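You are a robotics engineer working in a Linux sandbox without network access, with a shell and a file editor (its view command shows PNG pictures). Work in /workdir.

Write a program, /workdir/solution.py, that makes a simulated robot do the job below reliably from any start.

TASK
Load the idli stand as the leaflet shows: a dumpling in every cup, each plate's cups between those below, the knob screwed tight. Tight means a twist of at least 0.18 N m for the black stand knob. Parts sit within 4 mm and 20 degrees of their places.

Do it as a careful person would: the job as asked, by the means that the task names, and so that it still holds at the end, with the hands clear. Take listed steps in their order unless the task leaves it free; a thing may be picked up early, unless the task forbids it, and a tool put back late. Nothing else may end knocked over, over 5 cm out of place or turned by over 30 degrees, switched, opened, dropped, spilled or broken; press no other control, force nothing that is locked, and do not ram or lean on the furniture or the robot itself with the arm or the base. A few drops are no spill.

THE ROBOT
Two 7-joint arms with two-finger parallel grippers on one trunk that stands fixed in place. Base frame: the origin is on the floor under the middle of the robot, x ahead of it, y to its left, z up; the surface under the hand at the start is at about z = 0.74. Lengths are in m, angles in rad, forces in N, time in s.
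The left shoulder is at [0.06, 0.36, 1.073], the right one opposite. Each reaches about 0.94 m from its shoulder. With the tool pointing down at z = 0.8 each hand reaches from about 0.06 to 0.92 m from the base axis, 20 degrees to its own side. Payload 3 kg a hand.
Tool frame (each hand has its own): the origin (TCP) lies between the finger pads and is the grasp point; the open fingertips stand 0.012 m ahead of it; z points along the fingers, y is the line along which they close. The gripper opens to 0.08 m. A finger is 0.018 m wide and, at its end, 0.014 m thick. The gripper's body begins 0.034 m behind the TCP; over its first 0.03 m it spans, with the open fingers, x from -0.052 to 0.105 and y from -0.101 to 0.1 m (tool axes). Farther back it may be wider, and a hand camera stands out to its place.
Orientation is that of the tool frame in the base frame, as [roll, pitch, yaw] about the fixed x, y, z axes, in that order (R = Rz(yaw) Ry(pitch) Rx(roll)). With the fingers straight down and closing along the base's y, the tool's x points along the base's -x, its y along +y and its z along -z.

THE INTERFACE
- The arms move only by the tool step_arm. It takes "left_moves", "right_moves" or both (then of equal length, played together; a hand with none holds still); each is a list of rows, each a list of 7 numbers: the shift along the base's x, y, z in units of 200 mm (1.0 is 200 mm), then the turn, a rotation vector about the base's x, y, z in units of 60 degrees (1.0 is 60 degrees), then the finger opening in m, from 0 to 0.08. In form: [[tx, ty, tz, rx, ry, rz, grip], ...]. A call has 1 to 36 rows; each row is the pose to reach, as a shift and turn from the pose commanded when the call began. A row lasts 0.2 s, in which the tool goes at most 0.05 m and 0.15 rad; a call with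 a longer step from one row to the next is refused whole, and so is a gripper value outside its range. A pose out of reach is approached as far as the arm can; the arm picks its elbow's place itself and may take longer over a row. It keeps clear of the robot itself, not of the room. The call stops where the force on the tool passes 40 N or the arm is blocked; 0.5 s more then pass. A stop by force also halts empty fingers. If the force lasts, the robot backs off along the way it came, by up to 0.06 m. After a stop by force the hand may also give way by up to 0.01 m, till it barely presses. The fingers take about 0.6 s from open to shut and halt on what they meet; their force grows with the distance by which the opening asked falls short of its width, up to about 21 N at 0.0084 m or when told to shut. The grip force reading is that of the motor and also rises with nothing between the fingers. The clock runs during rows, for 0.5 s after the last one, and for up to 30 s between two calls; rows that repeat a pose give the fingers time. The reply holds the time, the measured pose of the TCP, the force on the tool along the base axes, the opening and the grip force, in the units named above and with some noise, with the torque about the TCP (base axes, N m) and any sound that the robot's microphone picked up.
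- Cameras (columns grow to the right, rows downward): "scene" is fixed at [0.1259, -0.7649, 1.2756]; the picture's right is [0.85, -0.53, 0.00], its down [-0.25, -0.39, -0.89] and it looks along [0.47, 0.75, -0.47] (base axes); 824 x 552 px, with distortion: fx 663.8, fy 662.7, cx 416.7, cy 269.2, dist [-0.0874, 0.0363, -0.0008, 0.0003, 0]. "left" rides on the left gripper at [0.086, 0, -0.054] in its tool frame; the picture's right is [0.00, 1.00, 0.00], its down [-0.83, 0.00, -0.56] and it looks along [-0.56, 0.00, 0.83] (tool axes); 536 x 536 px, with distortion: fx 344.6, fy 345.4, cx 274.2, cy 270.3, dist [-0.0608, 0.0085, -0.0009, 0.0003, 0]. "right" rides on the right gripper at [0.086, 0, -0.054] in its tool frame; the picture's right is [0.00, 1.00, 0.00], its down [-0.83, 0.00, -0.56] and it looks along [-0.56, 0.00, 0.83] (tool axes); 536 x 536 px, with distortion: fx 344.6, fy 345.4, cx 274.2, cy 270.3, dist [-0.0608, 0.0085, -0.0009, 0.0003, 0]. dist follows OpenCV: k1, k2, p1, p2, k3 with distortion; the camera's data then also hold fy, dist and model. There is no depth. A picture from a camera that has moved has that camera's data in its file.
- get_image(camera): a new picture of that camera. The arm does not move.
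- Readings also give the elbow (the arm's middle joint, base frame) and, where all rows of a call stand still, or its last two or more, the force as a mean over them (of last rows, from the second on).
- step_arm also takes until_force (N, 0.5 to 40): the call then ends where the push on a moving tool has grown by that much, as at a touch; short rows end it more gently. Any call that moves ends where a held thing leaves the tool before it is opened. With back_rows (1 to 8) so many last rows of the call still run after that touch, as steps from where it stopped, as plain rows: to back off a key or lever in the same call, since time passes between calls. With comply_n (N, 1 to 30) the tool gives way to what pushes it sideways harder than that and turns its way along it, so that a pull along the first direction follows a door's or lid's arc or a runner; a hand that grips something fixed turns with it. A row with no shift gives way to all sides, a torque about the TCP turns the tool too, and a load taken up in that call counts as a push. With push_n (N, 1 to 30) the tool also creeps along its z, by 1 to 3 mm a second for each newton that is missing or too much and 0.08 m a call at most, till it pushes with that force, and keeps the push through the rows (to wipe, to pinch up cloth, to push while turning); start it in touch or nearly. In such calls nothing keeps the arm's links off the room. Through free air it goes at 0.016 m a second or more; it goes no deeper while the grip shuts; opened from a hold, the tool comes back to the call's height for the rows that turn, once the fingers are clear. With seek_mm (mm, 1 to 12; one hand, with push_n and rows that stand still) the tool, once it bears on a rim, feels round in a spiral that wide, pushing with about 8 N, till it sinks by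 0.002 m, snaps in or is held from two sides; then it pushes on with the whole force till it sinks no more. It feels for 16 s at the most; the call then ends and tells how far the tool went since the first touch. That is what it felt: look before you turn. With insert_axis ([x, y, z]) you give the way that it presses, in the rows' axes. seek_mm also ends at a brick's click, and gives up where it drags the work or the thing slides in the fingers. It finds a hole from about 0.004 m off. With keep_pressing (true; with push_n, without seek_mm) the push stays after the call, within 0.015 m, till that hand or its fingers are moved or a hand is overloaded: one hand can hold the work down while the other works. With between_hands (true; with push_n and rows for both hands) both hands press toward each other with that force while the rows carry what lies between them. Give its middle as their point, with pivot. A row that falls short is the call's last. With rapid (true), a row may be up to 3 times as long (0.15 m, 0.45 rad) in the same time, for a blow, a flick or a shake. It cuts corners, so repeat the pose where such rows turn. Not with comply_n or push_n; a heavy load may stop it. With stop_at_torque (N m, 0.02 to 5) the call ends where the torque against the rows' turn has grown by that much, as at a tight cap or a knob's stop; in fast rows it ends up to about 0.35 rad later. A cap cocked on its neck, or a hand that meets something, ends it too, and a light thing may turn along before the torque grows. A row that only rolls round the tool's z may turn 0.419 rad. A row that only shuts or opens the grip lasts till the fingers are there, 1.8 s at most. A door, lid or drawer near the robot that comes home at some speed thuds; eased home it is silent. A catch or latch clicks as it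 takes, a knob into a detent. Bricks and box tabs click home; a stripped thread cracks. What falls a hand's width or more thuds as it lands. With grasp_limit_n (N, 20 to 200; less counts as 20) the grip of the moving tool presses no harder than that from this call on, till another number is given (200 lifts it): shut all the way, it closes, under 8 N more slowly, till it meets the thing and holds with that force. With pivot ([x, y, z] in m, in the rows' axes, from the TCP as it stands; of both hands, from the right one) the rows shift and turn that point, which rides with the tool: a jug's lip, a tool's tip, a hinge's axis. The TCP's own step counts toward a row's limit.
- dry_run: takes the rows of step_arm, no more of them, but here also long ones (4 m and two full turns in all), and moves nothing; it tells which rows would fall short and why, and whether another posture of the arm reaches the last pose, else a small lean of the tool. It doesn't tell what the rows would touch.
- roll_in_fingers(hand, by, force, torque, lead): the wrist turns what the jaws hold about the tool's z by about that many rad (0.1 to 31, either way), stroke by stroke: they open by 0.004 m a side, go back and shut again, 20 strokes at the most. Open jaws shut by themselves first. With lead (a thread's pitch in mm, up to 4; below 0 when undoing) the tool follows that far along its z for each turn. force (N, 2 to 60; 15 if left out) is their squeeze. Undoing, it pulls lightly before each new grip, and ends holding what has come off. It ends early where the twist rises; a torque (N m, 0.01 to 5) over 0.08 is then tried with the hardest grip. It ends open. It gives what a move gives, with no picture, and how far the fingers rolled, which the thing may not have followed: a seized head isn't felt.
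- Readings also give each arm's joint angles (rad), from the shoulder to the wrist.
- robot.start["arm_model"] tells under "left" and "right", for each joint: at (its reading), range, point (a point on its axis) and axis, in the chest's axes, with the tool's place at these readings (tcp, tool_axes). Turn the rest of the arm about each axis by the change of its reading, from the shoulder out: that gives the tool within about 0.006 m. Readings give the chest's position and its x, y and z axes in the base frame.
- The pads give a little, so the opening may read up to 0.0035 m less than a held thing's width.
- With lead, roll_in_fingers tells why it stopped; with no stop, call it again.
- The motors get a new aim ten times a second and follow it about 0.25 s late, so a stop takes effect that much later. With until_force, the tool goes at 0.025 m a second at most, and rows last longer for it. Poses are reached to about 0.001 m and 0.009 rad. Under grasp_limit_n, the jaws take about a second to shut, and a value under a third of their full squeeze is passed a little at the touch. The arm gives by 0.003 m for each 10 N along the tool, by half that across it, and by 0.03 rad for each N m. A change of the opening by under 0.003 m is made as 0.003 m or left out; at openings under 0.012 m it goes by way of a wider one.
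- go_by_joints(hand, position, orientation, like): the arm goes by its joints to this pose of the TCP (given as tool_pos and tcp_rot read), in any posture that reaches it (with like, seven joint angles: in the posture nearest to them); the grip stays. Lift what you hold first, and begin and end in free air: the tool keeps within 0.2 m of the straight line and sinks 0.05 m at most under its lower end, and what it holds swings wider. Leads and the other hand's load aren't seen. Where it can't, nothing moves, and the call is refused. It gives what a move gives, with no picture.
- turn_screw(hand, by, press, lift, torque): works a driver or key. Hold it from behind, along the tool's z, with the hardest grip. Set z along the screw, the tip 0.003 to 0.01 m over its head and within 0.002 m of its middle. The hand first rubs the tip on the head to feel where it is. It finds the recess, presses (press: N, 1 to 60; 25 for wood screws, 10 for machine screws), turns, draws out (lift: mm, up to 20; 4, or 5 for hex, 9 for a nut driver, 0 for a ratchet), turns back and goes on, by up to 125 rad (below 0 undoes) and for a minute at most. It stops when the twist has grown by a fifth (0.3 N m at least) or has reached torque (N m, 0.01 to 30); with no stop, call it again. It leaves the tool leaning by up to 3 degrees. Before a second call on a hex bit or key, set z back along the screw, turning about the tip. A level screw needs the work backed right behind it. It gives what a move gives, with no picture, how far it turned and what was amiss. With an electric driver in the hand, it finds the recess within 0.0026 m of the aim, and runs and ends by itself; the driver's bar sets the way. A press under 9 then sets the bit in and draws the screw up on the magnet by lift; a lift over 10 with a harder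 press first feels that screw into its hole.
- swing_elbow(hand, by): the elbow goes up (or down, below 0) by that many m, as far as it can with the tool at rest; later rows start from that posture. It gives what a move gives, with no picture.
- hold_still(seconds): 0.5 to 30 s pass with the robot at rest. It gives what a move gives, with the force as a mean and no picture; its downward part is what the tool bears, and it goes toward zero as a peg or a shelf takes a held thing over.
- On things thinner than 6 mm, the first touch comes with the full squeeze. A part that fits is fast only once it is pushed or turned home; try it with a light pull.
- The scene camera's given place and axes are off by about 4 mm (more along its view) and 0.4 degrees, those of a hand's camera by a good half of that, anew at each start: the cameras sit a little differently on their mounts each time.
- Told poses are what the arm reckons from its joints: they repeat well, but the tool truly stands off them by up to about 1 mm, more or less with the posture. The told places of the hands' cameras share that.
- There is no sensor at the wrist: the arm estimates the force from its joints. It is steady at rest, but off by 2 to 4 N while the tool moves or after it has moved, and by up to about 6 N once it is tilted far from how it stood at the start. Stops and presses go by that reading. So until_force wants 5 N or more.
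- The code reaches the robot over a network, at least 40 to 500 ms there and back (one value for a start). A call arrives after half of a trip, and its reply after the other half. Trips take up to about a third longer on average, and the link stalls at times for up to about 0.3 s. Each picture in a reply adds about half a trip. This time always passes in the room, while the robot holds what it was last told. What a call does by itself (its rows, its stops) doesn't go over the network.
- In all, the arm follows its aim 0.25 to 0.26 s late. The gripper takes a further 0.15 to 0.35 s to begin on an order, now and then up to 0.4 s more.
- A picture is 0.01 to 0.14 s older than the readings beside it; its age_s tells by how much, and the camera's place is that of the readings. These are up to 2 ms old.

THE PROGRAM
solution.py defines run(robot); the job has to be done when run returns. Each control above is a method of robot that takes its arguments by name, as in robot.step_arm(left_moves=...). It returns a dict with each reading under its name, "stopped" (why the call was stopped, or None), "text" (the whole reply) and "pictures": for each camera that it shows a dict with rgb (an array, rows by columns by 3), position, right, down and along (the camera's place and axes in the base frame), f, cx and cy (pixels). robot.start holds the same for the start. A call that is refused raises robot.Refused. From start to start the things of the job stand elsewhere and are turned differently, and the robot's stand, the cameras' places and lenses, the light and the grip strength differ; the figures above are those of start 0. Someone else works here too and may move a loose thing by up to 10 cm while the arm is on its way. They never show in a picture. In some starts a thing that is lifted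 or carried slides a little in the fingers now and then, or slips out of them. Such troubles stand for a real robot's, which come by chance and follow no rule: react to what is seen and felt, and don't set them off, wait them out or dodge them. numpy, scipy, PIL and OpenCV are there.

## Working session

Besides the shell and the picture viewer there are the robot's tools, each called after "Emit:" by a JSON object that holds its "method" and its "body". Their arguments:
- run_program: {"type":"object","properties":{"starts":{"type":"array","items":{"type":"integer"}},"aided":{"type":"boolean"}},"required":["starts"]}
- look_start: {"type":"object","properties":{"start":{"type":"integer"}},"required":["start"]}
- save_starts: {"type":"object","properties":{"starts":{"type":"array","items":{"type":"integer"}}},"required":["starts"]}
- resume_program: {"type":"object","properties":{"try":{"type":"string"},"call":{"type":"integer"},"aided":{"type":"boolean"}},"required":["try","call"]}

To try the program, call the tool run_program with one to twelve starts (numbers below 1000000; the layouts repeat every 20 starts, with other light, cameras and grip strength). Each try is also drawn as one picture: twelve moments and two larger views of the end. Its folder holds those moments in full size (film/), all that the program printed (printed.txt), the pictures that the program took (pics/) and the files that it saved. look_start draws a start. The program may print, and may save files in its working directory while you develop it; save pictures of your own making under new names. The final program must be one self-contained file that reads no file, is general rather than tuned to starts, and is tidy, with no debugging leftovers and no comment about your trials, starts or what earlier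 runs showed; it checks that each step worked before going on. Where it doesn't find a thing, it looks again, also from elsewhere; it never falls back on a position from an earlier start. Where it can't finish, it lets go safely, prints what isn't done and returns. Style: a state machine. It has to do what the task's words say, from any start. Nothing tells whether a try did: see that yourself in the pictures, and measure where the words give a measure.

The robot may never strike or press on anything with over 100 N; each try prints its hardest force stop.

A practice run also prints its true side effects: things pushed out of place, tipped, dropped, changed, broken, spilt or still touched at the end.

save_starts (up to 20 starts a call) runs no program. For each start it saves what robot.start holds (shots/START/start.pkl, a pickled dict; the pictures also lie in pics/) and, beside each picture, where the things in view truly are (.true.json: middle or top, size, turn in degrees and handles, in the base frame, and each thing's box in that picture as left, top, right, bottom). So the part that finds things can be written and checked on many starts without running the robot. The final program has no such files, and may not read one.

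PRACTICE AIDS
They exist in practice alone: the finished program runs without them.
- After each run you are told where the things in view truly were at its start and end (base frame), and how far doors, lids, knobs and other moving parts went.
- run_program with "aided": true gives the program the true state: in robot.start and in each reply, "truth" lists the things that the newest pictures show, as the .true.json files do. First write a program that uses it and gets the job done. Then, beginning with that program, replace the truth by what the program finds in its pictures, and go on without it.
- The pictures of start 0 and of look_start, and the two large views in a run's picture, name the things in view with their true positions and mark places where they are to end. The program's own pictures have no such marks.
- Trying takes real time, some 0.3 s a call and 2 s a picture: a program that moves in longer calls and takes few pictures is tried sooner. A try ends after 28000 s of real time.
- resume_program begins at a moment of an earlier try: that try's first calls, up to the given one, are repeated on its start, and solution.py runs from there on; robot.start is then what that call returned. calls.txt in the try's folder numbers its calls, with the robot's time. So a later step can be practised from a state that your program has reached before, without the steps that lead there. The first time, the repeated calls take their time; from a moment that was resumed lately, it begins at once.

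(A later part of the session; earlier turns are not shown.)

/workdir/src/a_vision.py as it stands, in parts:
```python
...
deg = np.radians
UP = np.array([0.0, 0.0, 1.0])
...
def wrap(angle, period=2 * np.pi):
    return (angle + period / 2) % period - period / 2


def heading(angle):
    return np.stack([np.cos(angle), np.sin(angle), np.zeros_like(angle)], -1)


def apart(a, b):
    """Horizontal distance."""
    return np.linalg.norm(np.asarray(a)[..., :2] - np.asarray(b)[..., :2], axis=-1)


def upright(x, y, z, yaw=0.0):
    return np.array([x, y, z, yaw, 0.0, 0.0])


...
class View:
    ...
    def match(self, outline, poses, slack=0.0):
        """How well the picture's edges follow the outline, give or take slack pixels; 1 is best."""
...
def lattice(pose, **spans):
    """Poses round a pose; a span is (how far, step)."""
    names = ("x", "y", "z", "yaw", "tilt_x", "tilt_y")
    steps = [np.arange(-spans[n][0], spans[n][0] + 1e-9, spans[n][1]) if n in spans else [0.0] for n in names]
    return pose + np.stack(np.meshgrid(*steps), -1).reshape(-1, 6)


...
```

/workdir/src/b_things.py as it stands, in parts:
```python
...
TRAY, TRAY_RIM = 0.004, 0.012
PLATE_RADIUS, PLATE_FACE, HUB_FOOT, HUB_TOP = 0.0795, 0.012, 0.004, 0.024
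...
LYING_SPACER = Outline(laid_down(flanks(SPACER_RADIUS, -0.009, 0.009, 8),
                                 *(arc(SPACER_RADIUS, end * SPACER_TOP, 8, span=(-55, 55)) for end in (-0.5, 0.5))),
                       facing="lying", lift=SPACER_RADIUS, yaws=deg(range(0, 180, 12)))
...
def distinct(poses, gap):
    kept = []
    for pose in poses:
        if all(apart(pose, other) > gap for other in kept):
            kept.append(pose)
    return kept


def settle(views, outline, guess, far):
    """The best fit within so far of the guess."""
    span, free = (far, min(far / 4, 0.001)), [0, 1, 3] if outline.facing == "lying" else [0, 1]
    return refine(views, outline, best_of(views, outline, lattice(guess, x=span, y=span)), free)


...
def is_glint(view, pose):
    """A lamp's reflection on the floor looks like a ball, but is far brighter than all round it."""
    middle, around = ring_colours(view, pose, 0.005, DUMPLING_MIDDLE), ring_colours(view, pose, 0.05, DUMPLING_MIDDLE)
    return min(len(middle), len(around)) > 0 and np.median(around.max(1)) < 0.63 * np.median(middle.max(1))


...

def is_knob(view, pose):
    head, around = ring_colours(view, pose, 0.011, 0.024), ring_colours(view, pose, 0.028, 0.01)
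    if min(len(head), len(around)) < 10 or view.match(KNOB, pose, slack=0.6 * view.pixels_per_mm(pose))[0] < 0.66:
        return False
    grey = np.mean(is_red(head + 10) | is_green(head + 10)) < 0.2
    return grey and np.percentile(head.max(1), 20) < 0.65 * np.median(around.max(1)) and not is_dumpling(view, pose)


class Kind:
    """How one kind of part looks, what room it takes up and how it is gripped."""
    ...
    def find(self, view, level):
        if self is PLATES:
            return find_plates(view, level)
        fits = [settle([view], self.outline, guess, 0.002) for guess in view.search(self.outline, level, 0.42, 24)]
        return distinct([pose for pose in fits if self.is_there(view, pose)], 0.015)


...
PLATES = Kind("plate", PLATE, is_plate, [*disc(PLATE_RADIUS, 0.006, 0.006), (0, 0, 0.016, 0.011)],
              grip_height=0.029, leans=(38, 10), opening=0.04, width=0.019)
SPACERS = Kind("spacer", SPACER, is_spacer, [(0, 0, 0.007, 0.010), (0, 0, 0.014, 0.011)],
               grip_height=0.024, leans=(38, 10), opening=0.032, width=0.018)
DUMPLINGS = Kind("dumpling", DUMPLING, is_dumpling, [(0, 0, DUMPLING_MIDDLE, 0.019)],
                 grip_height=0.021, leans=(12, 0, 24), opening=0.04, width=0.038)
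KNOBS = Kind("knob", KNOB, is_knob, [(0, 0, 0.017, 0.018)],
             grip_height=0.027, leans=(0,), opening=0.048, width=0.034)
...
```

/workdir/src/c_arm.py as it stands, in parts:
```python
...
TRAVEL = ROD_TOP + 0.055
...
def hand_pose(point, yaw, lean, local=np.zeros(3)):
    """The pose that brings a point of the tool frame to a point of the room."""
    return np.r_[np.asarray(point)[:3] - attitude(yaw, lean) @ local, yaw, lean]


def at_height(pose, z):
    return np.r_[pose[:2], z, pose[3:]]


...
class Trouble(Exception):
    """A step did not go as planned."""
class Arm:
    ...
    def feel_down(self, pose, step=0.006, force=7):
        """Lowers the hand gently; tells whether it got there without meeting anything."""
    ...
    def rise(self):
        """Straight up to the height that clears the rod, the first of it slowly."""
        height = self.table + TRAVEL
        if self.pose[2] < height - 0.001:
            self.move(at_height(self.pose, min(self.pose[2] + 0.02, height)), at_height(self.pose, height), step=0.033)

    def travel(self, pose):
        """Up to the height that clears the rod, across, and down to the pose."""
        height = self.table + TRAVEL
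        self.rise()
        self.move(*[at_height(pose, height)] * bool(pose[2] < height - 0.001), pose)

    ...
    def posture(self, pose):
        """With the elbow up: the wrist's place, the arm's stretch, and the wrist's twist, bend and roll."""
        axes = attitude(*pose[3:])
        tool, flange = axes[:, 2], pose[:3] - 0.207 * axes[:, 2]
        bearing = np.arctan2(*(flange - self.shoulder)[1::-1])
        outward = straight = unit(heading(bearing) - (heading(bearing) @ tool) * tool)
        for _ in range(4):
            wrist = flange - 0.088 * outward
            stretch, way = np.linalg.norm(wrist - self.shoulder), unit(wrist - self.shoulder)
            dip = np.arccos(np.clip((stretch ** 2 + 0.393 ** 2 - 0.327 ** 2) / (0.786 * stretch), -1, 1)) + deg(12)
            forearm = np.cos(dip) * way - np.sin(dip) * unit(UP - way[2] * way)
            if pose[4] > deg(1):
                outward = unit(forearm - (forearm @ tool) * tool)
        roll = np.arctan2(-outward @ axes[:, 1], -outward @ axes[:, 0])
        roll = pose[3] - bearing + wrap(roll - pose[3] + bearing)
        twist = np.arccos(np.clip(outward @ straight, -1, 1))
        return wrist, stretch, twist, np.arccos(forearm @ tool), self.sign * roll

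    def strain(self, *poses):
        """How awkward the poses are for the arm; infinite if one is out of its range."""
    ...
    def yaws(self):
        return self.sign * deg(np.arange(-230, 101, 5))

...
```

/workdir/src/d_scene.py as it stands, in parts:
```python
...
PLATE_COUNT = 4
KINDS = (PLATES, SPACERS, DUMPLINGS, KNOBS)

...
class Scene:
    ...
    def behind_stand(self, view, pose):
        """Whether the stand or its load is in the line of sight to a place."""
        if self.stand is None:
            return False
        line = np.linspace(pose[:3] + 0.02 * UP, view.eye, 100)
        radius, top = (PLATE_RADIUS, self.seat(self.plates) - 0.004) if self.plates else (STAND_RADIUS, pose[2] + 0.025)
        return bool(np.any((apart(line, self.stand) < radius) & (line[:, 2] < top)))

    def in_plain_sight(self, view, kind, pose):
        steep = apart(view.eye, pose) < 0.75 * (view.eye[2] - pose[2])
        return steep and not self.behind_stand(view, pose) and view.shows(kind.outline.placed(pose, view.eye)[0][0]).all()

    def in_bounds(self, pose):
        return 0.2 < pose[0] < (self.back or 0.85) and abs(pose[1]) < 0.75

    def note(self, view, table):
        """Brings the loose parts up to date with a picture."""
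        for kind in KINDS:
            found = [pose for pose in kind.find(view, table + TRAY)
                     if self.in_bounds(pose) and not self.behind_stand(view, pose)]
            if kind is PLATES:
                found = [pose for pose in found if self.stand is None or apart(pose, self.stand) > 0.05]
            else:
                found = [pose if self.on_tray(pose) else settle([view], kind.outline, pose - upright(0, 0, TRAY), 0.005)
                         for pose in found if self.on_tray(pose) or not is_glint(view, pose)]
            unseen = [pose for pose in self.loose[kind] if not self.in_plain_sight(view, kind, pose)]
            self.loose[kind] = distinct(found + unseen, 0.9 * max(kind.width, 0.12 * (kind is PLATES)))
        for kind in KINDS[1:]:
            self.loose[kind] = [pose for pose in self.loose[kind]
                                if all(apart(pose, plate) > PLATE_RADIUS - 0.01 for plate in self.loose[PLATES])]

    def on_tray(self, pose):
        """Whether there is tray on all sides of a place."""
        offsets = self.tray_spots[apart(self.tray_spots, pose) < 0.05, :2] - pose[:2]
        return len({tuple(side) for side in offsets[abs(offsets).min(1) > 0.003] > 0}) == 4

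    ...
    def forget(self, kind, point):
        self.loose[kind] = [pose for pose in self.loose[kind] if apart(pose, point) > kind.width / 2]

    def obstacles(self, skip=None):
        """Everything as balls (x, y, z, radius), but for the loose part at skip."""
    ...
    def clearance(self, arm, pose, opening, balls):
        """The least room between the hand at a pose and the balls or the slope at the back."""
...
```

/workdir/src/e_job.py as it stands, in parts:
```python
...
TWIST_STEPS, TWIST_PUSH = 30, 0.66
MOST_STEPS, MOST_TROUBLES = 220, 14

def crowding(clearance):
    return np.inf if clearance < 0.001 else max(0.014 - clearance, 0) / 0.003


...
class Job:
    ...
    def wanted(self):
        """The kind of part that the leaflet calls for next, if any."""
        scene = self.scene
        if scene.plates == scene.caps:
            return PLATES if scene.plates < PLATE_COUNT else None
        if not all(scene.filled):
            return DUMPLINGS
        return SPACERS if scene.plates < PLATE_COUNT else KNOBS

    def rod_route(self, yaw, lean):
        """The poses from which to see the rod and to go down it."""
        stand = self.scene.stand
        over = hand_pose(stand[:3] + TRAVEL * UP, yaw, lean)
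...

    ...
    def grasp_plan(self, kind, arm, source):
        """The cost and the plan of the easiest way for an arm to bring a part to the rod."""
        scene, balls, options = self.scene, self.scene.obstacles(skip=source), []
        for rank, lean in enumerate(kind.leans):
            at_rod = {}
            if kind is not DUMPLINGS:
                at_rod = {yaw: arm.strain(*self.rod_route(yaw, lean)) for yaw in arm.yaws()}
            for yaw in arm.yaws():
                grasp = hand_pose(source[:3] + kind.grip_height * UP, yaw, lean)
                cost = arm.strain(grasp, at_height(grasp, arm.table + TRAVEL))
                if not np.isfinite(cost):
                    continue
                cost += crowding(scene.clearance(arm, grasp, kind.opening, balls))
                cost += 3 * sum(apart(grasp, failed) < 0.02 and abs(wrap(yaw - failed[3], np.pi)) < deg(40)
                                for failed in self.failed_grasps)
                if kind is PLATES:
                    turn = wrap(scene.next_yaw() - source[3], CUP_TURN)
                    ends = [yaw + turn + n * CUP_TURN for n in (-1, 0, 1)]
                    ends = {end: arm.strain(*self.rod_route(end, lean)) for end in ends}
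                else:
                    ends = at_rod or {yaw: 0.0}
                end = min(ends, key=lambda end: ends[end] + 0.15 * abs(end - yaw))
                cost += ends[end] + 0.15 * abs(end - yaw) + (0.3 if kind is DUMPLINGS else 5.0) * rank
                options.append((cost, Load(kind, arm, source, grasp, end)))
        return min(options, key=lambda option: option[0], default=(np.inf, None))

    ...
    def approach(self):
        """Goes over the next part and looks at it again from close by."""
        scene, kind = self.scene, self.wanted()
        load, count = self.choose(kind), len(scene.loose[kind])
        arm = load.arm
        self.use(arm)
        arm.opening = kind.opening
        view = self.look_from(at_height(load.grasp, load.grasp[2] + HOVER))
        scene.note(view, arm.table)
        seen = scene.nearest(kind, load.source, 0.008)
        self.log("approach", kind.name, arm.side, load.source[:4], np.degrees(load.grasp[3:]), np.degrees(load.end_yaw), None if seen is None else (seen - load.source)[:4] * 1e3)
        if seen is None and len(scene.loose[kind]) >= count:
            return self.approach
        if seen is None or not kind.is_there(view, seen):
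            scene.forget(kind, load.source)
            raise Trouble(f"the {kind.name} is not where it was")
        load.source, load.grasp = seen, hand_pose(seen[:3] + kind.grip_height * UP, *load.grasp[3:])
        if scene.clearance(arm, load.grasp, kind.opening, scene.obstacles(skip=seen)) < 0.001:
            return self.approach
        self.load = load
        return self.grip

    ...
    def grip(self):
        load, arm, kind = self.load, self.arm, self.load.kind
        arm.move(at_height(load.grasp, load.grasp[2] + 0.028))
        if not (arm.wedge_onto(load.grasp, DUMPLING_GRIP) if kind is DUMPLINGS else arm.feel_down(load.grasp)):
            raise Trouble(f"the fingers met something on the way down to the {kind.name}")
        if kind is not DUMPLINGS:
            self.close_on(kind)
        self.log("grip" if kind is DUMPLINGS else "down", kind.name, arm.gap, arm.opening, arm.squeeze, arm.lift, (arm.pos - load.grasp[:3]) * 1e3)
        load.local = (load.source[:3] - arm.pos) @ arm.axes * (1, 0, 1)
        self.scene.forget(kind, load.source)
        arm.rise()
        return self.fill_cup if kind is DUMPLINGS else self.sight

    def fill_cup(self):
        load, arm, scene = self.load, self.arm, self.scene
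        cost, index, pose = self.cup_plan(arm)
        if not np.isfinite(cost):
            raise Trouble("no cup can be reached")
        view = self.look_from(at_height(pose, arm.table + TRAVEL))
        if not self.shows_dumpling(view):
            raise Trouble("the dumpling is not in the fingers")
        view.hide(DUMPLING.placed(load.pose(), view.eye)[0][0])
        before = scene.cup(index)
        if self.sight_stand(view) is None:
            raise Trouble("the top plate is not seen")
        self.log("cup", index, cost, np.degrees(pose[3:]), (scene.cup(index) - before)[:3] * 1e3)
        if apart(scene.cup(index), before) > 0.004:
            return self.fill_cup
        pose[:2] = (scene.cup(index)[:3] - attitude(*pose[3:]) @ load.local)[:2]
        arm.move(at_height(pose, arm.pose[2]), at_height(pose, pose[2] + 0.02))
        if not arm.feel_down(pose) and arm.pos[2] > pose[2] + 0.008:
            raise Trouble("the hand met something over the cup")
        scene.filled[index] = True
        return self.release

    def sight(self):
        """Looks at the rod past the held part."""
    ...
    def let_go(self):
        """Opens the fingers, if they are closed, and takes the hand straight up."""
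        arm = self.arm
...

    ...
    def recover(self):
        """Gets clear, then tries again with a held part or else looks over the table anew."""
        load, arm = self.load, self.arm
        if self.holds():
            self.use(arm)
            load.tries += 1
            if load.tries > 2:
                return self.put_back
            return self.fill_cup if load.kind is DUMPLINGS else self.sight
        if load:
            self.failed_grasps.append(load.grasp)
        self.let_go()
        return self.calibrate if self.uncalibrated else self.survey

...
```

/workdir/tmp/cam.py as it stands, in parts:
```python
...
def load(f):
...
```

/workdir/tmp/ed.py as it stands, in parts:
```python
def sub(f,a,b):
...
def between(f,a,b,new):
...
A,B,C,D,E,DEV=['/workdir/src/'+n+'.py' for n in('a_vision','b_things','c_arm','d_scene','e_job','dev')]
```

```bash
cd /workdir; cat src/dev.py; cat build.py; cat tmp/ed.py tmp/data.py tmp/t40.py tmp/t43.py tmp/mkresume.py tmp/sum.py tmp/show.py; ls runs
```

```text
import pickle, time, traceback, base64, zlib
LOG=[]; VIEWS=[]; CALLS=[0]; STATE=['']; SNAPS={}
def fmt(x):
    if isinstance(x,np.ndarray): return '['+' '.join(f'{v:.3g}' if abs(v)>=0.01 else '0' for v in x.ravel())+']'
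    if isinstance(x,(float,np.floating)): return f'{x:.4g}'
    return str(x)
def _log(self,*a): LOG.append(f'{CALLS[0]:4d} '+' '.join(fmt(x) for x in a))
Job.log=_log
def dev_top(self,view):
    s=self.scene; p=fit_plate(view,s.top_plate()); B=[settle([view],DUMPLING,s.cup(i),0.004) for i in range(3)]
    hub=lattice(s.top_plate()+upright(0,0,HUB_TOP),x=(0.001,0.0005),y=(0.001,0.0005))
    return 'dz',(p[2]-s.top_plate()[2])*1e3,'yaw',np.degrees(s.top_yaw),'at',s.stand[:2]*1e3,view.match(PLATE,p),np.array([dumpling_likeness(view,b) for b in B]),'off',np.array([apart(b,s.cup(i))*1e3*s.filled[i] for i,b in enumerate(B)]),'collar',view.match(COLLAR,hub).max(),'knob',view.match(KNOB,lattice(s.cap(),x=(0.002,0.001),y=(0.002,0.001),z=(0.006,0.001)),slack=1).max(),''.join('01'[int(x)] for x in s.top_load())
Job.dev_top=dev_top
class Spy:
    def __init__(s,robot): s.r=robot; s.start=robot.start; s.Refused=robot.Refused
    def __getattr__(s,n):
        def call(**k):
            r=getattr(s.r,n)(**k); CALLS[0]+=1
            t=r.get('text','')
            if r.get('stopped') or 'heard' in t or 'out of reach' in t or n=='go_by_joints': LOG.append(f"{CALLS[0]:4d}   ! {STATE[0]} {n} {r.get('stopped')} {[l for l in t.splitlines() if 'heard' in l or 'out of reach' in l]}")
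            return r
        return call
_look=Arm.look
def look(self):
    v=_look(self)
    VIEWS.append(dict(call=CALLS[0],state=STATE[0],side=self.side,pic={k:x for k,x in v.picture.items() if k!='rgb'},pos=self.pos,rot=self.axes,gap=self.gap,mount=self.mount,table=self.table,scene=snap(JOB[0])))
    return v
Arm.look=look
JOB=[None]
def snap(j):
    s=dict(j.scene.__dict__); s['loose']={k.name:list(v) for k,v in s['loose'].items()}; s['tray_spots']=np.unique(s['tray_spots'].round(3),axis=0).astype(np.float32); s['filled']=list(s['filled'])
    l=None if j.load is None else {**j.load.__dict__,'kind':j.load.kind.name,'arm':j.load.arm.side}
    return pickle.loads(pickle.dumps(dict(scene=s,load=l,arm=j.arm.side,placed=j.placed and j.placed.name,arms=[dict(mount=a.mount,table=a.table,opening=a.opening,gripping=a.gripping,shoulder=a.shoulder,aim=a.aim) for a in j.arms])))
def traced(name):
    f=getattr(Job,name)
    def g(self):
        if name in('approach',): LOG.append(f'{CALLS[0]:4d} q {self.arm.side} {fmt(self.arm.joints)}')
        STATE[0]=name; SNAPS[CALLS[0],name]=snap(self)
        try: return f(self)
        except Trouble as t: LOG.append(f'{CALLS[0]:4d} TROUBLE {name}: {t}'); raise
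    g.__name__=name; setattr(Job,name,g)
def restore(robot,blob,calls):
    d=pickle.loads(zlib.decompress(base64.b64decode(blob))); K={k.name:k for k in KINDS}
    robot.start.setdefault('chest position',[0,0,1.073]); robot.start.setdefault('arm_model',{s:{'point':[[0.06,y,0]]} for s,y in(('left',.36),('right',-.36))})
    j=Job(robot); A={a.side:a for a in j.arms}
    for a,x in zip(j.arms,d['arms']): a.__dict__.update(x)
    j.scene.__dict__.update({{'spacers':'caps'}.get(k,k):v for k,v in d['scene'].items()}); j.scene.loose={K[k]:v for k,v in d['scene']['loose'].items()}
    j.arm=A[d['arm']]; j.placed=K.get(d['placed']); j.uncalibrated=[]
    if d['load']:
        l=d['load']; j.load=Load(K[l['kind']],A[l['arm']],l['source'],l['grasp'],l['end_yaw']); j.load.__dict__.update({k:v for k,v in l.items() if k not in('kind','arm')})
    CALLS[0]=calls
    return j
RESUME=None
def run(robot):
    import inspect
    src={n for n,f in vars(Job).items() if inspect.isfunction(f) and f.__code__.co_argcount==1 and n not in('log','run','wanted','overviews','close_gently','stand_views','let_go','holds','grip_knob','__init__') and not n.startswith('is_')}
    for n in src: traced(n)
    spy=Spy(robot); t0=time.process_time()
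    try:
        if RESUME:
            JOB[0]=j=restore(spy,RESUME[0],RESUME[1]); j.start=getattr(j,RESUME[2])
            if RESUME[2]=='exp': j.run=j.exp
        else: JOB[0]=j=Job(spy)
        j.run()
    except Exception: LOG.append(traceback.format_exc()); print(traceback.format_exc()[-600:])
    open('log.txt','w').write('\n'.join(LOG)+f'\ncpu {time.process_time()-t0:.0f}\n'); pickle.dump(dict(views=VIEWS,snaps=SNAPS),open('dev.pkl','wb'))
"""build.py [dev [extra.py]]: joins src/ into solution.py; dev adds logging and saves the views."""
import sys,re,glob
dev=len(sys.argv)>1
out=open('/workdir/src/head.txt').read()
for f in sorted(glob.glob('/workdir/src/[a-e]_*.py')):
    s=open(f).read()
    s=re.sub(r'^from [a-e]_\w+ import \*\n\n?','\n\n',s,flags=re.M)
    if not dev: s=re.sub(r'^ *self\.log\(.*\n','',s,flags=re.M)
    out+=s
if dev:
    out+=open('/workdir/src/dev.py').read()
    for f in sys.argv[2:]: out+=open(f).read()
open('/workdir/solution.py','w').write(out)
compile(out,'solution.py','exec')
def sub(f,a,b):
    s=open(f).read(); assert s.count(a)==1,(f,s.count(a),a); open(f,'w').write(s.replace(a,b))
def between(f,a,b,new):
    s=open(f).read(); i=s.index(a); j=s.index(b,i); open(f,'w').write(s[:i]+new+s[j:])
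A,B,C,D,E,DEV=['/workdir/src/'+n+'.py' for n in('a_vision','b_things','c_arm','d_scene','e_job','dev')]
import sys,pickle,json,glob,numpy as np,cv2
sys.path.insert(0,'/workdir/src')
from scipy.spatial.transform import Rotation
def run11(s):
    return pickle.load(open(f'/workdir/runs/011_start{s}/data.pkl','rb'))
def shots(s):
    st=pickle.load(open(f'/workdir/shots/{s}/start.pkl','rb')); T={}
    for f in glob.glob(f'/workdir/shots/{s}/**/*.true.json',recursive=True):
        J=json.load(open(f)); J=J if isinstance(J,list) else J.get('things',J)
        for t in J: T[(t['name'],tuple(t['centre']))]=t
    return [dict(tag='start',side=h,pic=st['pictures'][h],pos=np.array(st[h+'_tool_pos']),rot=Rotation.from_euler('xyz',st[h+'_tcp_rot']).as_matrix(),truth=list(T.values())) for h in('left','right')]
def old(f,side=None):
    d=pickle.load(open(f'/workdir/runs/{f}.pkl','rb')); L=d['last']
    side=side or min(('left','right'),key=lambda h:np.linalg.norm(np.array(L[h+'_tool_pos'])-d['pic']['position']))
    return dict(tag=f,side=side,pic=d['pic'],pos=np.array(L[side+'_tool_pos']),rot=Rotation.from_euler('xyz',L[side+'_tcp_rot']).as_matrix(),gap=L[side+'_finger_gap'],truth=d.get('truth'))
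def tile(ims,cols,out):
    H=max(i.shape[0] for i in ims); W=max(i.shape[1] for i in ims); rows=(len(ims)+cols-1)//cols
    T=np.zeros((rows*H,cols*W,3),np.uint8)
    for k,i in enumerate(ims): T[k//cols*H:k//cols*H+i.shape[0],k%cols*W:k%cols*W+i.shape[1]]=i
    cv2.imwrite(out,T[...,::-1])
def views11(s,tags=None):
    from a_vision import View
    M=pickle.load(open('/workdir/tmp/mounts.pkl','rb')); out=[]
    for d in run11(s):
        if tags and d['tag'] not in tags: continue
        v=View(d['pic'],d['pos'],d['rot'],0.08,M[s,d['side']][0]); v.d=d; v.table=M[s,d['side']][1]; out.append(v)
    return out
def truth11(s):
    T={}
    for d in run11(s)[5:]:
        for t in d['truth']: T[t['name'],tuple(t['centre'])]=t
    return list(T.values())
def runviews(run,states=None,calls=None):
    from a_vision import View
    run=glob.glob(f'/workdir/runs/{run}')[0] if '_' in str(run) else glob.glob(f'/workdir/runs/{int(run):03d}_*')[0]
    D=pickle.load(open(run+'/dev.pkl','rb')); fs=sorted(f for f in glob.glob(run+'/pics/*_left.png')+glob.glob(run+'/pics/*_right.png') if not f.split('/')[-1].startswith('000'))
    fs.sort(key=lambda f:int(f.split('/')[-1].split('_')[0])); fs=fs[len(fs)-len(D['views']):]
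    for d,f in zip(D['views'],fs):
        if (states and d['state'] not in states) or (calls and d['call'] not in calls): continue
        pic=dict(d['pic'],rgb=cv2.imread(f)[...,::-1].copy())
        v=View(pic,d['pos'],d['rot'],d['gap'],d['mount']); v.d=d; v.table=d['table']; v.run=run; v.file=f; yield v
def scene_of(v):
    from d_scene import Scene,KINDS
    s=Scene(); s.__dict__.update(v.d['scene']['scene']); s.loose={k:list(s.loose[k.name]) for k in KINDS}; return s
def draw(im,v,O,p,c=(255,0,0)):
    for u in v.trace(O,p)[0][0]: cv2.circle(im,(int(round(u[0])),int(round(u[1]))),0,c,-1)
from data import *
from e_job import *
import types
def job_from(run,key):
    D=pickle.load(open(f'/workdir/runs/{run}/dev.pkl','rb')); d=D['snaps'][key]
    st=pickle.load(open('/workdir/shots/0/start.pkl','rb'))
    robot=types.SimpleNamespace(start=st,Refused=RuntimeError)
    j=Job(robot); K={k.name:k for k in KINDS}; A={a.side:a for a in j.arms}
    for a,x in zip(j.arms,d['arms']): a.__dict__.update(x); a.pos,a.axes=a.aim
    j.scene.__dict__.update(d['scene']); j.scene.loose={K[k]:v for k,v in d['scene']['loose'].items()}
    j.arm=A[d['arm']]; j.placed=K.get(d['placed']); j.uncalibrated=[]
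    if d['load']:
        l=d['load']; j.load=Load(K[l['kind']],A[l['arm']],l['source'],l['grasp'],l['end_yaw']); j.load.__dict__.update({k:v for k,v in l.items() if k not in('kind','arm')})
    Job.log=lambda s,*a:print(*a)
    return j
def show(arm,p): 
    w,s,t,b,r=arm.posture(p); print(arm.side,np.round(p[:3],3),np.degrees(p[3:]).round(1),'stretch %.3f twist %.2f bend %.2f roll %.2f'%(s,t,b,r),'strain',round(arm.strain(p),2))
if __name__=='__main__':
    j=job_from('028_start6',(598,'fill_cup')); show(j.arm,j.arm.pose); c,i,p=j.cup_plan(j.arm); show(j.arm,at_height(p,j.arm.table+TRAVEL))
    j2=job_from('028_start6',(599,'recover')); show(j2.arm,j2.arm.pose)
    print()
    j=job_from('028_start6',(708,'sight')); show(j.arm,j.arm.pose); show(j.arm,j.rod_route(j.load.end_yaw,j.load.grasp[4])[0])
    D=pickle.load(open(f'/workdir/runs/028_start6/dev.pkl','rb')); print([k for k in D['snaps'] if k[0]>705])
    j2=job_from('028_start6',(709,'finish')); show(j2.arm,j2.arm.pose)
    print()
    j=job_from('028_start4',(634,'inspect')); show(j.arm,j.arm.pose); scene,arm=j.scene,j.arm
    yaws = [yaw for yaw in arm.yaws() if abs(wrap(yaw - scene.top_yaw, CUP_TURN)) > deg(48)]
    point = np.r_[scene.stand[:2], scene.seat(max(scene.plates - 1, 0)) + PLATE_FACE]
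    show(arm,arm.peer(point, 0.29, deg(8), yaws))
    j2=job_from('028_start4',(635,'recover')); show(j2.arm,j2.arm.pose)
from t40 import *
import time,sys
from multiprocessing import Pool
def work(a):
    run,lo,hi=a; out=[]
    for v in runviews(run,states=['survey']):
        if not lo<v.d['call']<hi: continue
        s=scene_of(v); t=time.time()
        F=[settle([v],LYING_SPACER,g,0.002) for g in v.search(LYING_SPACER,v.table+TRAY,0.4,12)]
        F=[p for p in F if s.in_bounds(p) and not s.behind_stand(v,p)]
        F.sort(key=lambda p:-v.match(LYING_SPACER,p)[0])
        out.append(f"{run} {v.d['call']} {time.time()-t:.1f}s "+' | '.join(f"{p[0]:.3f} {p[1]:.3f} {np.degrees(p[3]):.0f} s={v.match(LYING_SPACER,p)[0]:.2f}" for p in F[:3]))
    return out
if __name__=='__main__':
    for o in Pool(4).map(work,[('036_start4',440,480),('036_start6',340,365),('036_start11',370,392),('036_start10',77,100)]): print('\n'.join(o))
"""mkresume.py RUN CALL STATE [start_state]: writes tmp/resume.py"""
import sys,glob,pickle,zlib,base64
run=glob.glob(f'/workdir/runs/{int(sys.argv[1]):03d}_*')[0] if sys.argv[1].isdigit() else '/workdir/runs/'+sys.argv[1]
S=pickle.load(open(run+'/dev.pkl','rb'))['snaps']; key=(int(sys.argv[2]),sys.argv[3])
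open('/workdir/tmp/resume.py','w').write(f"\nRESUME=({base64.b64encode(zlib.compress(pickle.dumps(S[key])))!r},{key[0]},{sys.argv[-1]!r})\n")
"""sum.py RUN: a short digest of each start's log."""
import sys,glob,re,numpy as np
for d in sorted(glob.glob(f'/workdir/runs/{int(sys.argv[1]):03d}_*')):
    L=open(d+'/log.txt').read().splitlines(); print('==',d.split('/')[-1],L[-1])
    num=lambda l:[float(x) for x in re.findall(r'-?\d+\.?\d*(?:e-?\d+)?',l)]
    yaws=[];last=None
    for l in L:
        if ' inspect plate' in l: yaws.append(re.search(r'yaw (\S+)',l).group(1))
    print(' plate yaws',[round((float(y)-60*k+60)%120-60,1) for k,y in enumerate(yaws)])
    print(' pokes',sum(' poke ' in l for l in L))
    g=[num(l)[1:4] for l in L if ' grip dumpling' in l]; print(' dumpling gaps',[round(x[0]*1e3,1) for x in g],'force',min(x[2] for x in g),max(x[2] for x in g))
    h=[num(l)[1] for l in L if ' held ' in l]; print(' held',min(h),max(h),'squeeze',[num(l)[3] for l in L if ' grip plate' in l][:1])
    t=[num(l) for l in L if re.match(r' *\d+ twist ',l)]
    if t: print(' twist n',len(t),'mean8',[round(x[2],2) for x in t[7::4]],t[-1][2],'z',t[0][3],t[-1][3])
    for l in L:
        if 'TROUBLE' in l or 'Traceback' in l or ('!' in l and 'changed by as much' not in l and 'rose to the torque' not in l and 'go_by_joints None' not in l) or 'heard' in l: print('  ',l[:200])
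from data import *
from d_scene import *
run=sys.argv[1]; calls=[int(a) for a in sys.argv[2:]]; ims=[]
for v in runviews(run,calls=calls):
    im=v.picture['rgb'].copy(); s=scene_of(v)
    for k in KINDS:
        for p in s.loose[k]: draw(im,v,RIM if k is PLATES else k.outline,p)
    if s.plates: draw(im,v,PLATE,s.top_plate(),(0,255,255))
    cv2.putText(im,f"{v.d['call']} {v.d['state']}",(5,15),0,0.5,(255,255,0),1); ims.append(im)
tile(ims,min(3,len(ims)),'/workdir/tmp/m.png')
002_start1
003_start0
004_start0
005_start0
006_start0
007_start0
008_start0
009_start0
010_start0
011_start1
011_start12
011_start15
011_start3
011_start6
011_start9
012_start0
013_start0
014_start0
014_start3
015_start3
016_start3
017_start3
018_start3
019_start3
020_start0
021_start0
022_start0
023_start0
024_start0
025_start0
026_start0
027_start1
027_start2
027_start3
028_start4
028_start5
028_start6
028_start7
028_start8
028_start9
029_start4
030_start4
030_start6
031_start4
032_start4
033_start4
034_start4
035_start4
036_start10
036_start11
036_start4
036_start6
037_start11
038_start11
```

```bash
cd /workdir/tmp; sed -n '/^ 4[23][0-9] /,/^ 46/p' ../runs/036_start4/log.txt | cut -c1-200 | head -40; python show.py 036_start4 443 445 449 | tail -3
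```

```text
 420 grip dumpling 0.0362 0.037 0.4 [421 399 765]
 423 held 0.8037 0.0362 0.6 [-0.634 4.13]
 423 cup 1 0.6161 [90 22] [-0.193 0.811 0]
 430 inspect dumpling dz -0.1872 yaw -0.4611 at [483 162] [0.854] [0.859 0.814 0.906] off [0.85 1.19 0.288] collar 0.08366 knob 0.3136 1110
 430 q left [0.023 -0.246 0.459 2.38 0.283 1.04 1.19]
 432 approach spacer left [0.331 0.398 0.744 0] [-5 38] -5 [0.64 -0.231 0 0]
 436 grip spacer 0.017 0 34.6 [332 397 768]
 437   ! grip step_arm stopped in row 6 (left hand): the held thing left the tool; the commanded pose is now the measured one []
 437 TROUBLE grip: the left arm stopped: stopped in row 6 (left hand): the held thing left the tool; the commanded pose is now the measured one
 458 survey {'plate': 1, 'spacer': 0, 'dumpling': 3, 'knob': 1} [0.483 0.159 0.74] 0.6433
 460 inspect None dz -0.3026 yaw -0.7315 at [484 162] [0.782] [0.798 0.733 0.906] off [1.28 1.5 0.338] collar 0.08511 knob 0.3078 1110
```

View /workdir/tmp/m.png

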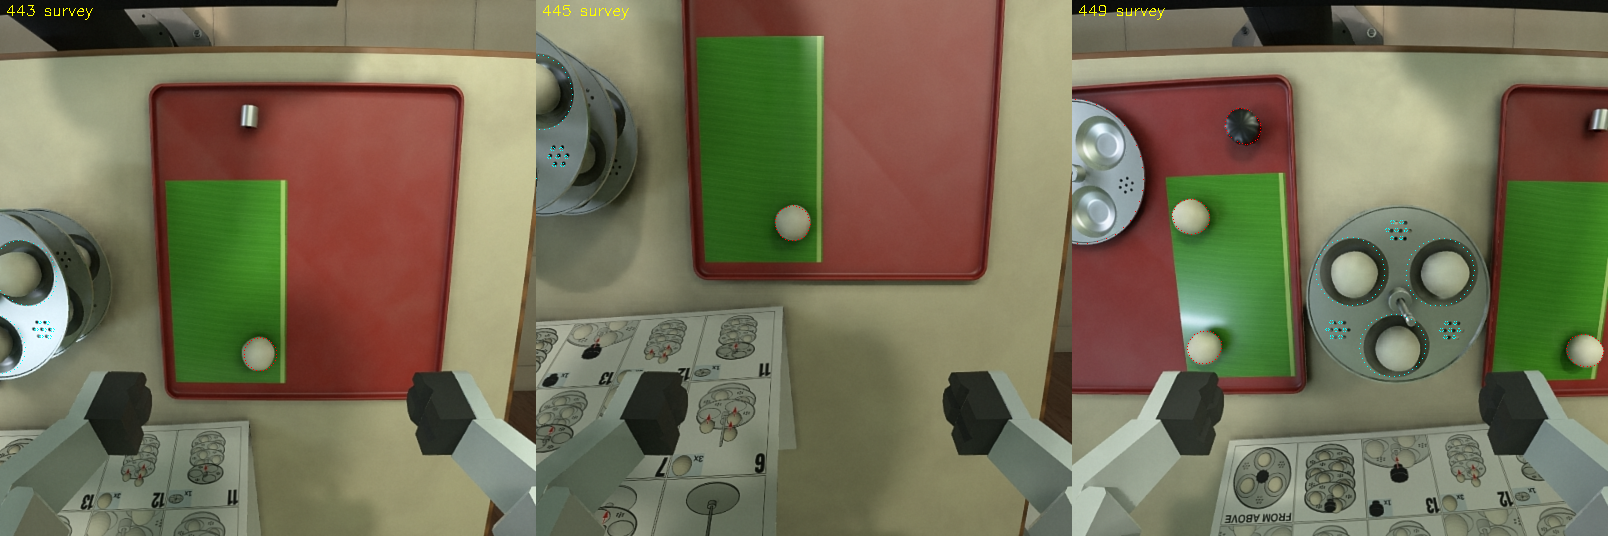

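```bash
cd /workdir; cat > tmp/p1.py <<'EOF'
from ed import *
sub(B,'''def is_knob(view, pose):''','''def is_toppled_spacer(view, pose):
    return view.match(LYING_SPACER, pose)[0] > 0.7


def is_knob(view, pose):''')
sub(B,'''DUMPLINGS = Kind(''','''TOPPLED = Kind("toppled spacer", LYING_SPACER, is_toppled_spacer, [(0, 0, 0.007, 0.012)],
               grip_height=0.017, leans=(38,), opening=0.03, width=0.018)
DUMPLINGS = Kind(''')
sub(C,"if pose[4] > deg(1):","if abs(pose[4]) > deg(1):")
sub(D,"KINDS = (PLATES, SPACERS, DUMPLINGS, KNOBS)","KINDS = (PLATES, SPACERS, DUMPLINGS, KNOBS, TOPPLED)")
between(D,"    def note(self, view, table):","    def on_tray(self",'''    def lacks_spacer(self):
        return self.back is not None and len(self.loose[SPACERS]) + self.caps < PLATE_COUNT - 1

    def note(self, view, table):
        """Brings the loose parts up to date with a picture."""
        for index, kind in enumerate(KINDS):
            if kind is TOPPLED and not self.lacks_spacer():
                self.loose[kind] = []
                continue
            found = [pose for pose in kind.find(view, table + TRAY)
                     if self.in_bounds(pose) and not self.behind_stand(view, pose)]
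            if kind is PLATES:
                found = [pose for pose in found if self.stand is None or apart(pose, self.stand) > 0.05]
            else:
                found = [pose if self.on_tray(pose) else settle([view], kind.outline, pose - upright(0, 0, TRAY), 0.005)
                         for pose in found if self.on_tray(pose) or not is_glint(view, pose)]
            unseen = [pose for pose in self.loose[kind] if not self.in_plain_sight(view, kind, pose)]
            self.loose[kind] = distinct(found + unseen, 0.9 * max(kind.width, 0.12 * (kind is PLATES)))
        for kind in KINDS[1:]:
            self.drop_near(kind, self.loose[PLATES], PLATE_RADIUS - 0.01)
        for kind in (SPACERS, DUMPLINGS, KNOBS):
            self.drop_near(TOPPLED, self.loose[kind], kind.width / 2 + 0.007)

    def drop_near(self, kind, points, radius):
        self.loose[kind] = [pose for pose in self.loose[kind] if all(apart(pose, point) > radius for point in points)]

''')
sub(D,"for index, kind in enumerate(KINDS):","for kind in KINDS:")
sub(D,'''        self.loose[kind] = [pose for pose in self.loose[kind] if apart(pose, point) > kind.width / 2]
''','''        self.drop_near(kind, [point], kind.width / 2)

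    def free_spots(self, near):
        """Places on a tray round a point that are well off its rim, the stand and all parts."""
        balls = self.obstacles()
        spots = lattice(upright(*near[:2], self.stand[2] + TRAY), x=(0.2, 0.025), y=(0.2, 0.025))
        return [spot for spot in spots if np.min(apart(balls, spot) - balls[:, 3]) > 0.035 and apart(spot, self.stand) > 0.14
                and all(self.on_tray(spot[:3] + 0.025 * way) for way in heading(deg([0, 90, 180, 270])))]
''')
sub(E,'''        return SPACERS if scene.plates < PLATE_COUNT else KNOBS
''','''        if scene.plates == PLATE_COUNT:
            return KNOBS
        return TOPPLED if scene.loose[TOPPLED] else SPACERS
''')
sub(E,'''            at_rod = {}
            if kind is not DUMPLINGS:
                at_rod = {yaw: arm.strain(*self.rod_route(yaw, lean)) for yaw in arm.yaws()}
            for yaw in arm.yaws():
''','''            at_rod = {}
            if kind in (SPACERS, KNOBS):
                at_rod = {yaw: arm.strain(*self.rod_route(yaw, lean)) for yaw in arm.yaws()}
            for yaw in arm.yaws():
                if kind is TOPPLED and abs(wrap(yaw - source[3], np.pi)) > deg(2.6):
                    continue
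''')
sub(E,'''        load.source, load.grasp = seen, hand_pose(seen[:3] + kind.grip_height * UP, *load.grasp[3:])
''','''        if kind is TOPPLED:
            load.grasp[3] += wrap(seen[3] - load.grasp[3], np.pi)
        load.source, load.grasp = seen, hand_pose(seen[:3] + kind.grip_height * UP, *load.grasp[3:])
''')
sub(E,'''        arm.rise()
        return self.fill_cup if kind is DUMPLINGS else self.sight

''','''        arm.rise()
        return self.delivery()

    def delivery(self):
        """The state that deals with the held part."""
        return {DUMPLINGS: self.fill_cup, TOPPLED: self.stand_up}.get(self.load.kind, self.sight)

    def stand_up(self):
        """Tips a toppled spacer nearly upright on a free spot, where it falls onto its end."""
        arm, scene = self.arm, self.scene
        balls, source = scene.obstacles(), self.load.source
        spots = sorted(scene.free_spots(source), key=lambda spot: apart(spot, source))[:12]
        poses = [hand_pose(spot[:3] + 0.0175 * UP, yaw, deg(-25)) for spot in spots for yaw in arm.yaws()[::3]]
        costs = [arm.strain(pose, at_height(pose, arm.table + TRAVEL))
                 + crowding(scene.clearance(arm, pose, TOPPLED.opening, balls)) for pose in poses]
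        if not np.isfinite(min(costs, default=np.inf)):
            raise Trouble("there is no room to stand the spacer up")
        pose = poses[np.argmin(costs)]
        self.log("standup", pose[:3], np.degrees(pose[3:]), min(costs))
        arm.travel(at_height(pose, pose[2] + 0.02))
        arm.feel_down(pose)
        self.log("down", (arm.pos - pose[:3]) * 1e3, arm.lift, arm.gap)
        self.let_go()
        return self.survey

''')
sub(E,'''            if load.tries > 2:
                return self.put_back
            return self.fill_cup if load.kind is DUMPLINGS else self.sight
''','''            return self.put_back if load.tries > 2 else self.delivery()
''')
sub(E,"MOST_STEPS, MOST_TROUBLES = 220, 14","MOST_STEPS, MOST_TROUBLES = 260, 20")
sub(DEV,"'close_gently',","'delivery',")
sub(DEV,"j.scene.loose={K[k]:v for k,v in d['scene']['loose'].items()}","j.scene.loose={k:d['scene']['loose'].get(k.name,[]) for k in KINDS}")
sub('/workdir/tmp/t40.py',"j.scene.loose={K[k]:v for k,v in d['scene']['loose'].items()}","j.scene.loose={k:d['scene']['loose'].get(k.name,[]) for k in KINDS}")
sub('/workdir/tmp/data.py',"list(s.loose[k.name])","list(s.loose.get(k.name,[]))")
EOF
PYTHONPATH=tmp python tmp/p1.py; python - <<'EOF'
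import pickle
D=pickle.load(open('/workdir/runs/036_start4/dev.pkl','rb')); print([k for k in D['snaps'] if 425<k[0]<470])
EOF
sed -n 432,442p runs/036_start4/calls.txt | cut -c1-150
```

```text
[(428, 'inspect'), (430, 'approach'), (432, 'grip'), (437, 'recover'), (441, 'survey'), (458, 'inspect'), (460, 'approach'), (460, 'recover'), (460, 'survey')]
432 950.5 s get_image
433 953.5 s step_arm
434 955.4 s step_arm
435 956.7 s step_arm
436 957.8 s step_arm
437 959.7 s step_arm
438 960.9 s step_arm
439 962.2 s step_arm
440 963.4 s step_arm
441 964.9 s step_arm
442 966.4 s step_arm
```

```bash
cd /workdir; python tmp/mkresume.py 036_start4 441 survey && python build.py dev tmp/resume.py && echo ok
```

```text
ok
```

Emit:
{"method": "resume_program", "body": {"try": "036_start4", "call": 441}}

```text
start 4: the program ran to its end; ended at 1935 s after 323 calls; force stops 0; side effects: none; picture: runs/039_start4/film.png
truly, at the start (base frame, m): idli stand middle [0.485, 0.162, 0.826], turned -93.0 degrees; idli plate middle [0.37, 0.526, 0.756], turned -90.0 degrees; rice dumpling middle [0.422, 0.399, 0.761], turned -90.0 degrees; rice dumpling middle [0.497, 0.399, 0.761], turned -40.0 degrees; rice dumpling middle [0.572, 0.399, 0.761], turned 10.0 degrees; steel spacer middle [0.332, 0.397, 0.754], turned -90.0 degrees; idli plate middle [0.368, -0.18, 0.756], turned -73.0 degrees; rice dumpling middle [0.417, -0.052, 0.761], turned -68.0 degrees; rice dumpling middle [0.492, -0.05, 0.761], turned -18.0 degrees; rice dumpling middle [0.567, -0.048, 0.761], turned 32.0 degrees; steel spacer middle [0.327, -0.052, 0.754], turned -88.0 degrees; idli plate middle [0.544, 0.526, 0.756], turned -60.0 degrees; rice dumpling middle [0.422, 0.329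, 0.761], turned -50.0 degrees; rice dumpling middle [0.497, 0.329, 0.761], turned 0.0 degrees; rice dumpling middle [0.572, 0.329, 0.761], turned 50.0 degrees; steel spacer middle [0.383, 0.256, 0.75], turned 165.0 degrees
truly, at the end (base frame, m): idli stand middle [0.485, 0.164, 0.826], turned -96.0 degrees; idli plate middle [0.485, 0.164, 0.85], turned -94.0 degrees; rice dumpling middle [0.465, 0.202, 0.857], turned -9.0 degrees; rice dumpling middle [0.505, 0.124, 0.897], turned -27.0 degrees; idli plate middle [0.485, 0.163, 0.89], turned -34.0 degrees; rice dumpling middle [0.51, 0.197, 0.897], turned -60.0 degrees; rice dumpling middle [0.509, 0.2, 0.817], turned 33.0 degrees; rice dumpling middle [0.442, 0.166, 0.897], turned 75.0 degrees; idli plate middle [0.485, 0.164, 0.77], turned -93.0 degrees; rice dumpling middle [0.465, 0.203, 0.777], turned 67.0 degrees; idli plate middle [0.485, 0.164, 0.81], turned -33.0 degrees; rice dumpling middle [0.441, 0.166, 0.817], turned 153.0 degrees; black stand knob middle [0.485, 0.164, 0.916], turned -138.0 degrees; red tray middle [0.457, 0.452, 0.746], turned -90.0 degrees
approach: no spacer is seen where it can be gripped
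approach: the toppled spacer is not where it was
grip: the fingers met something on the way down to the dumpling
```

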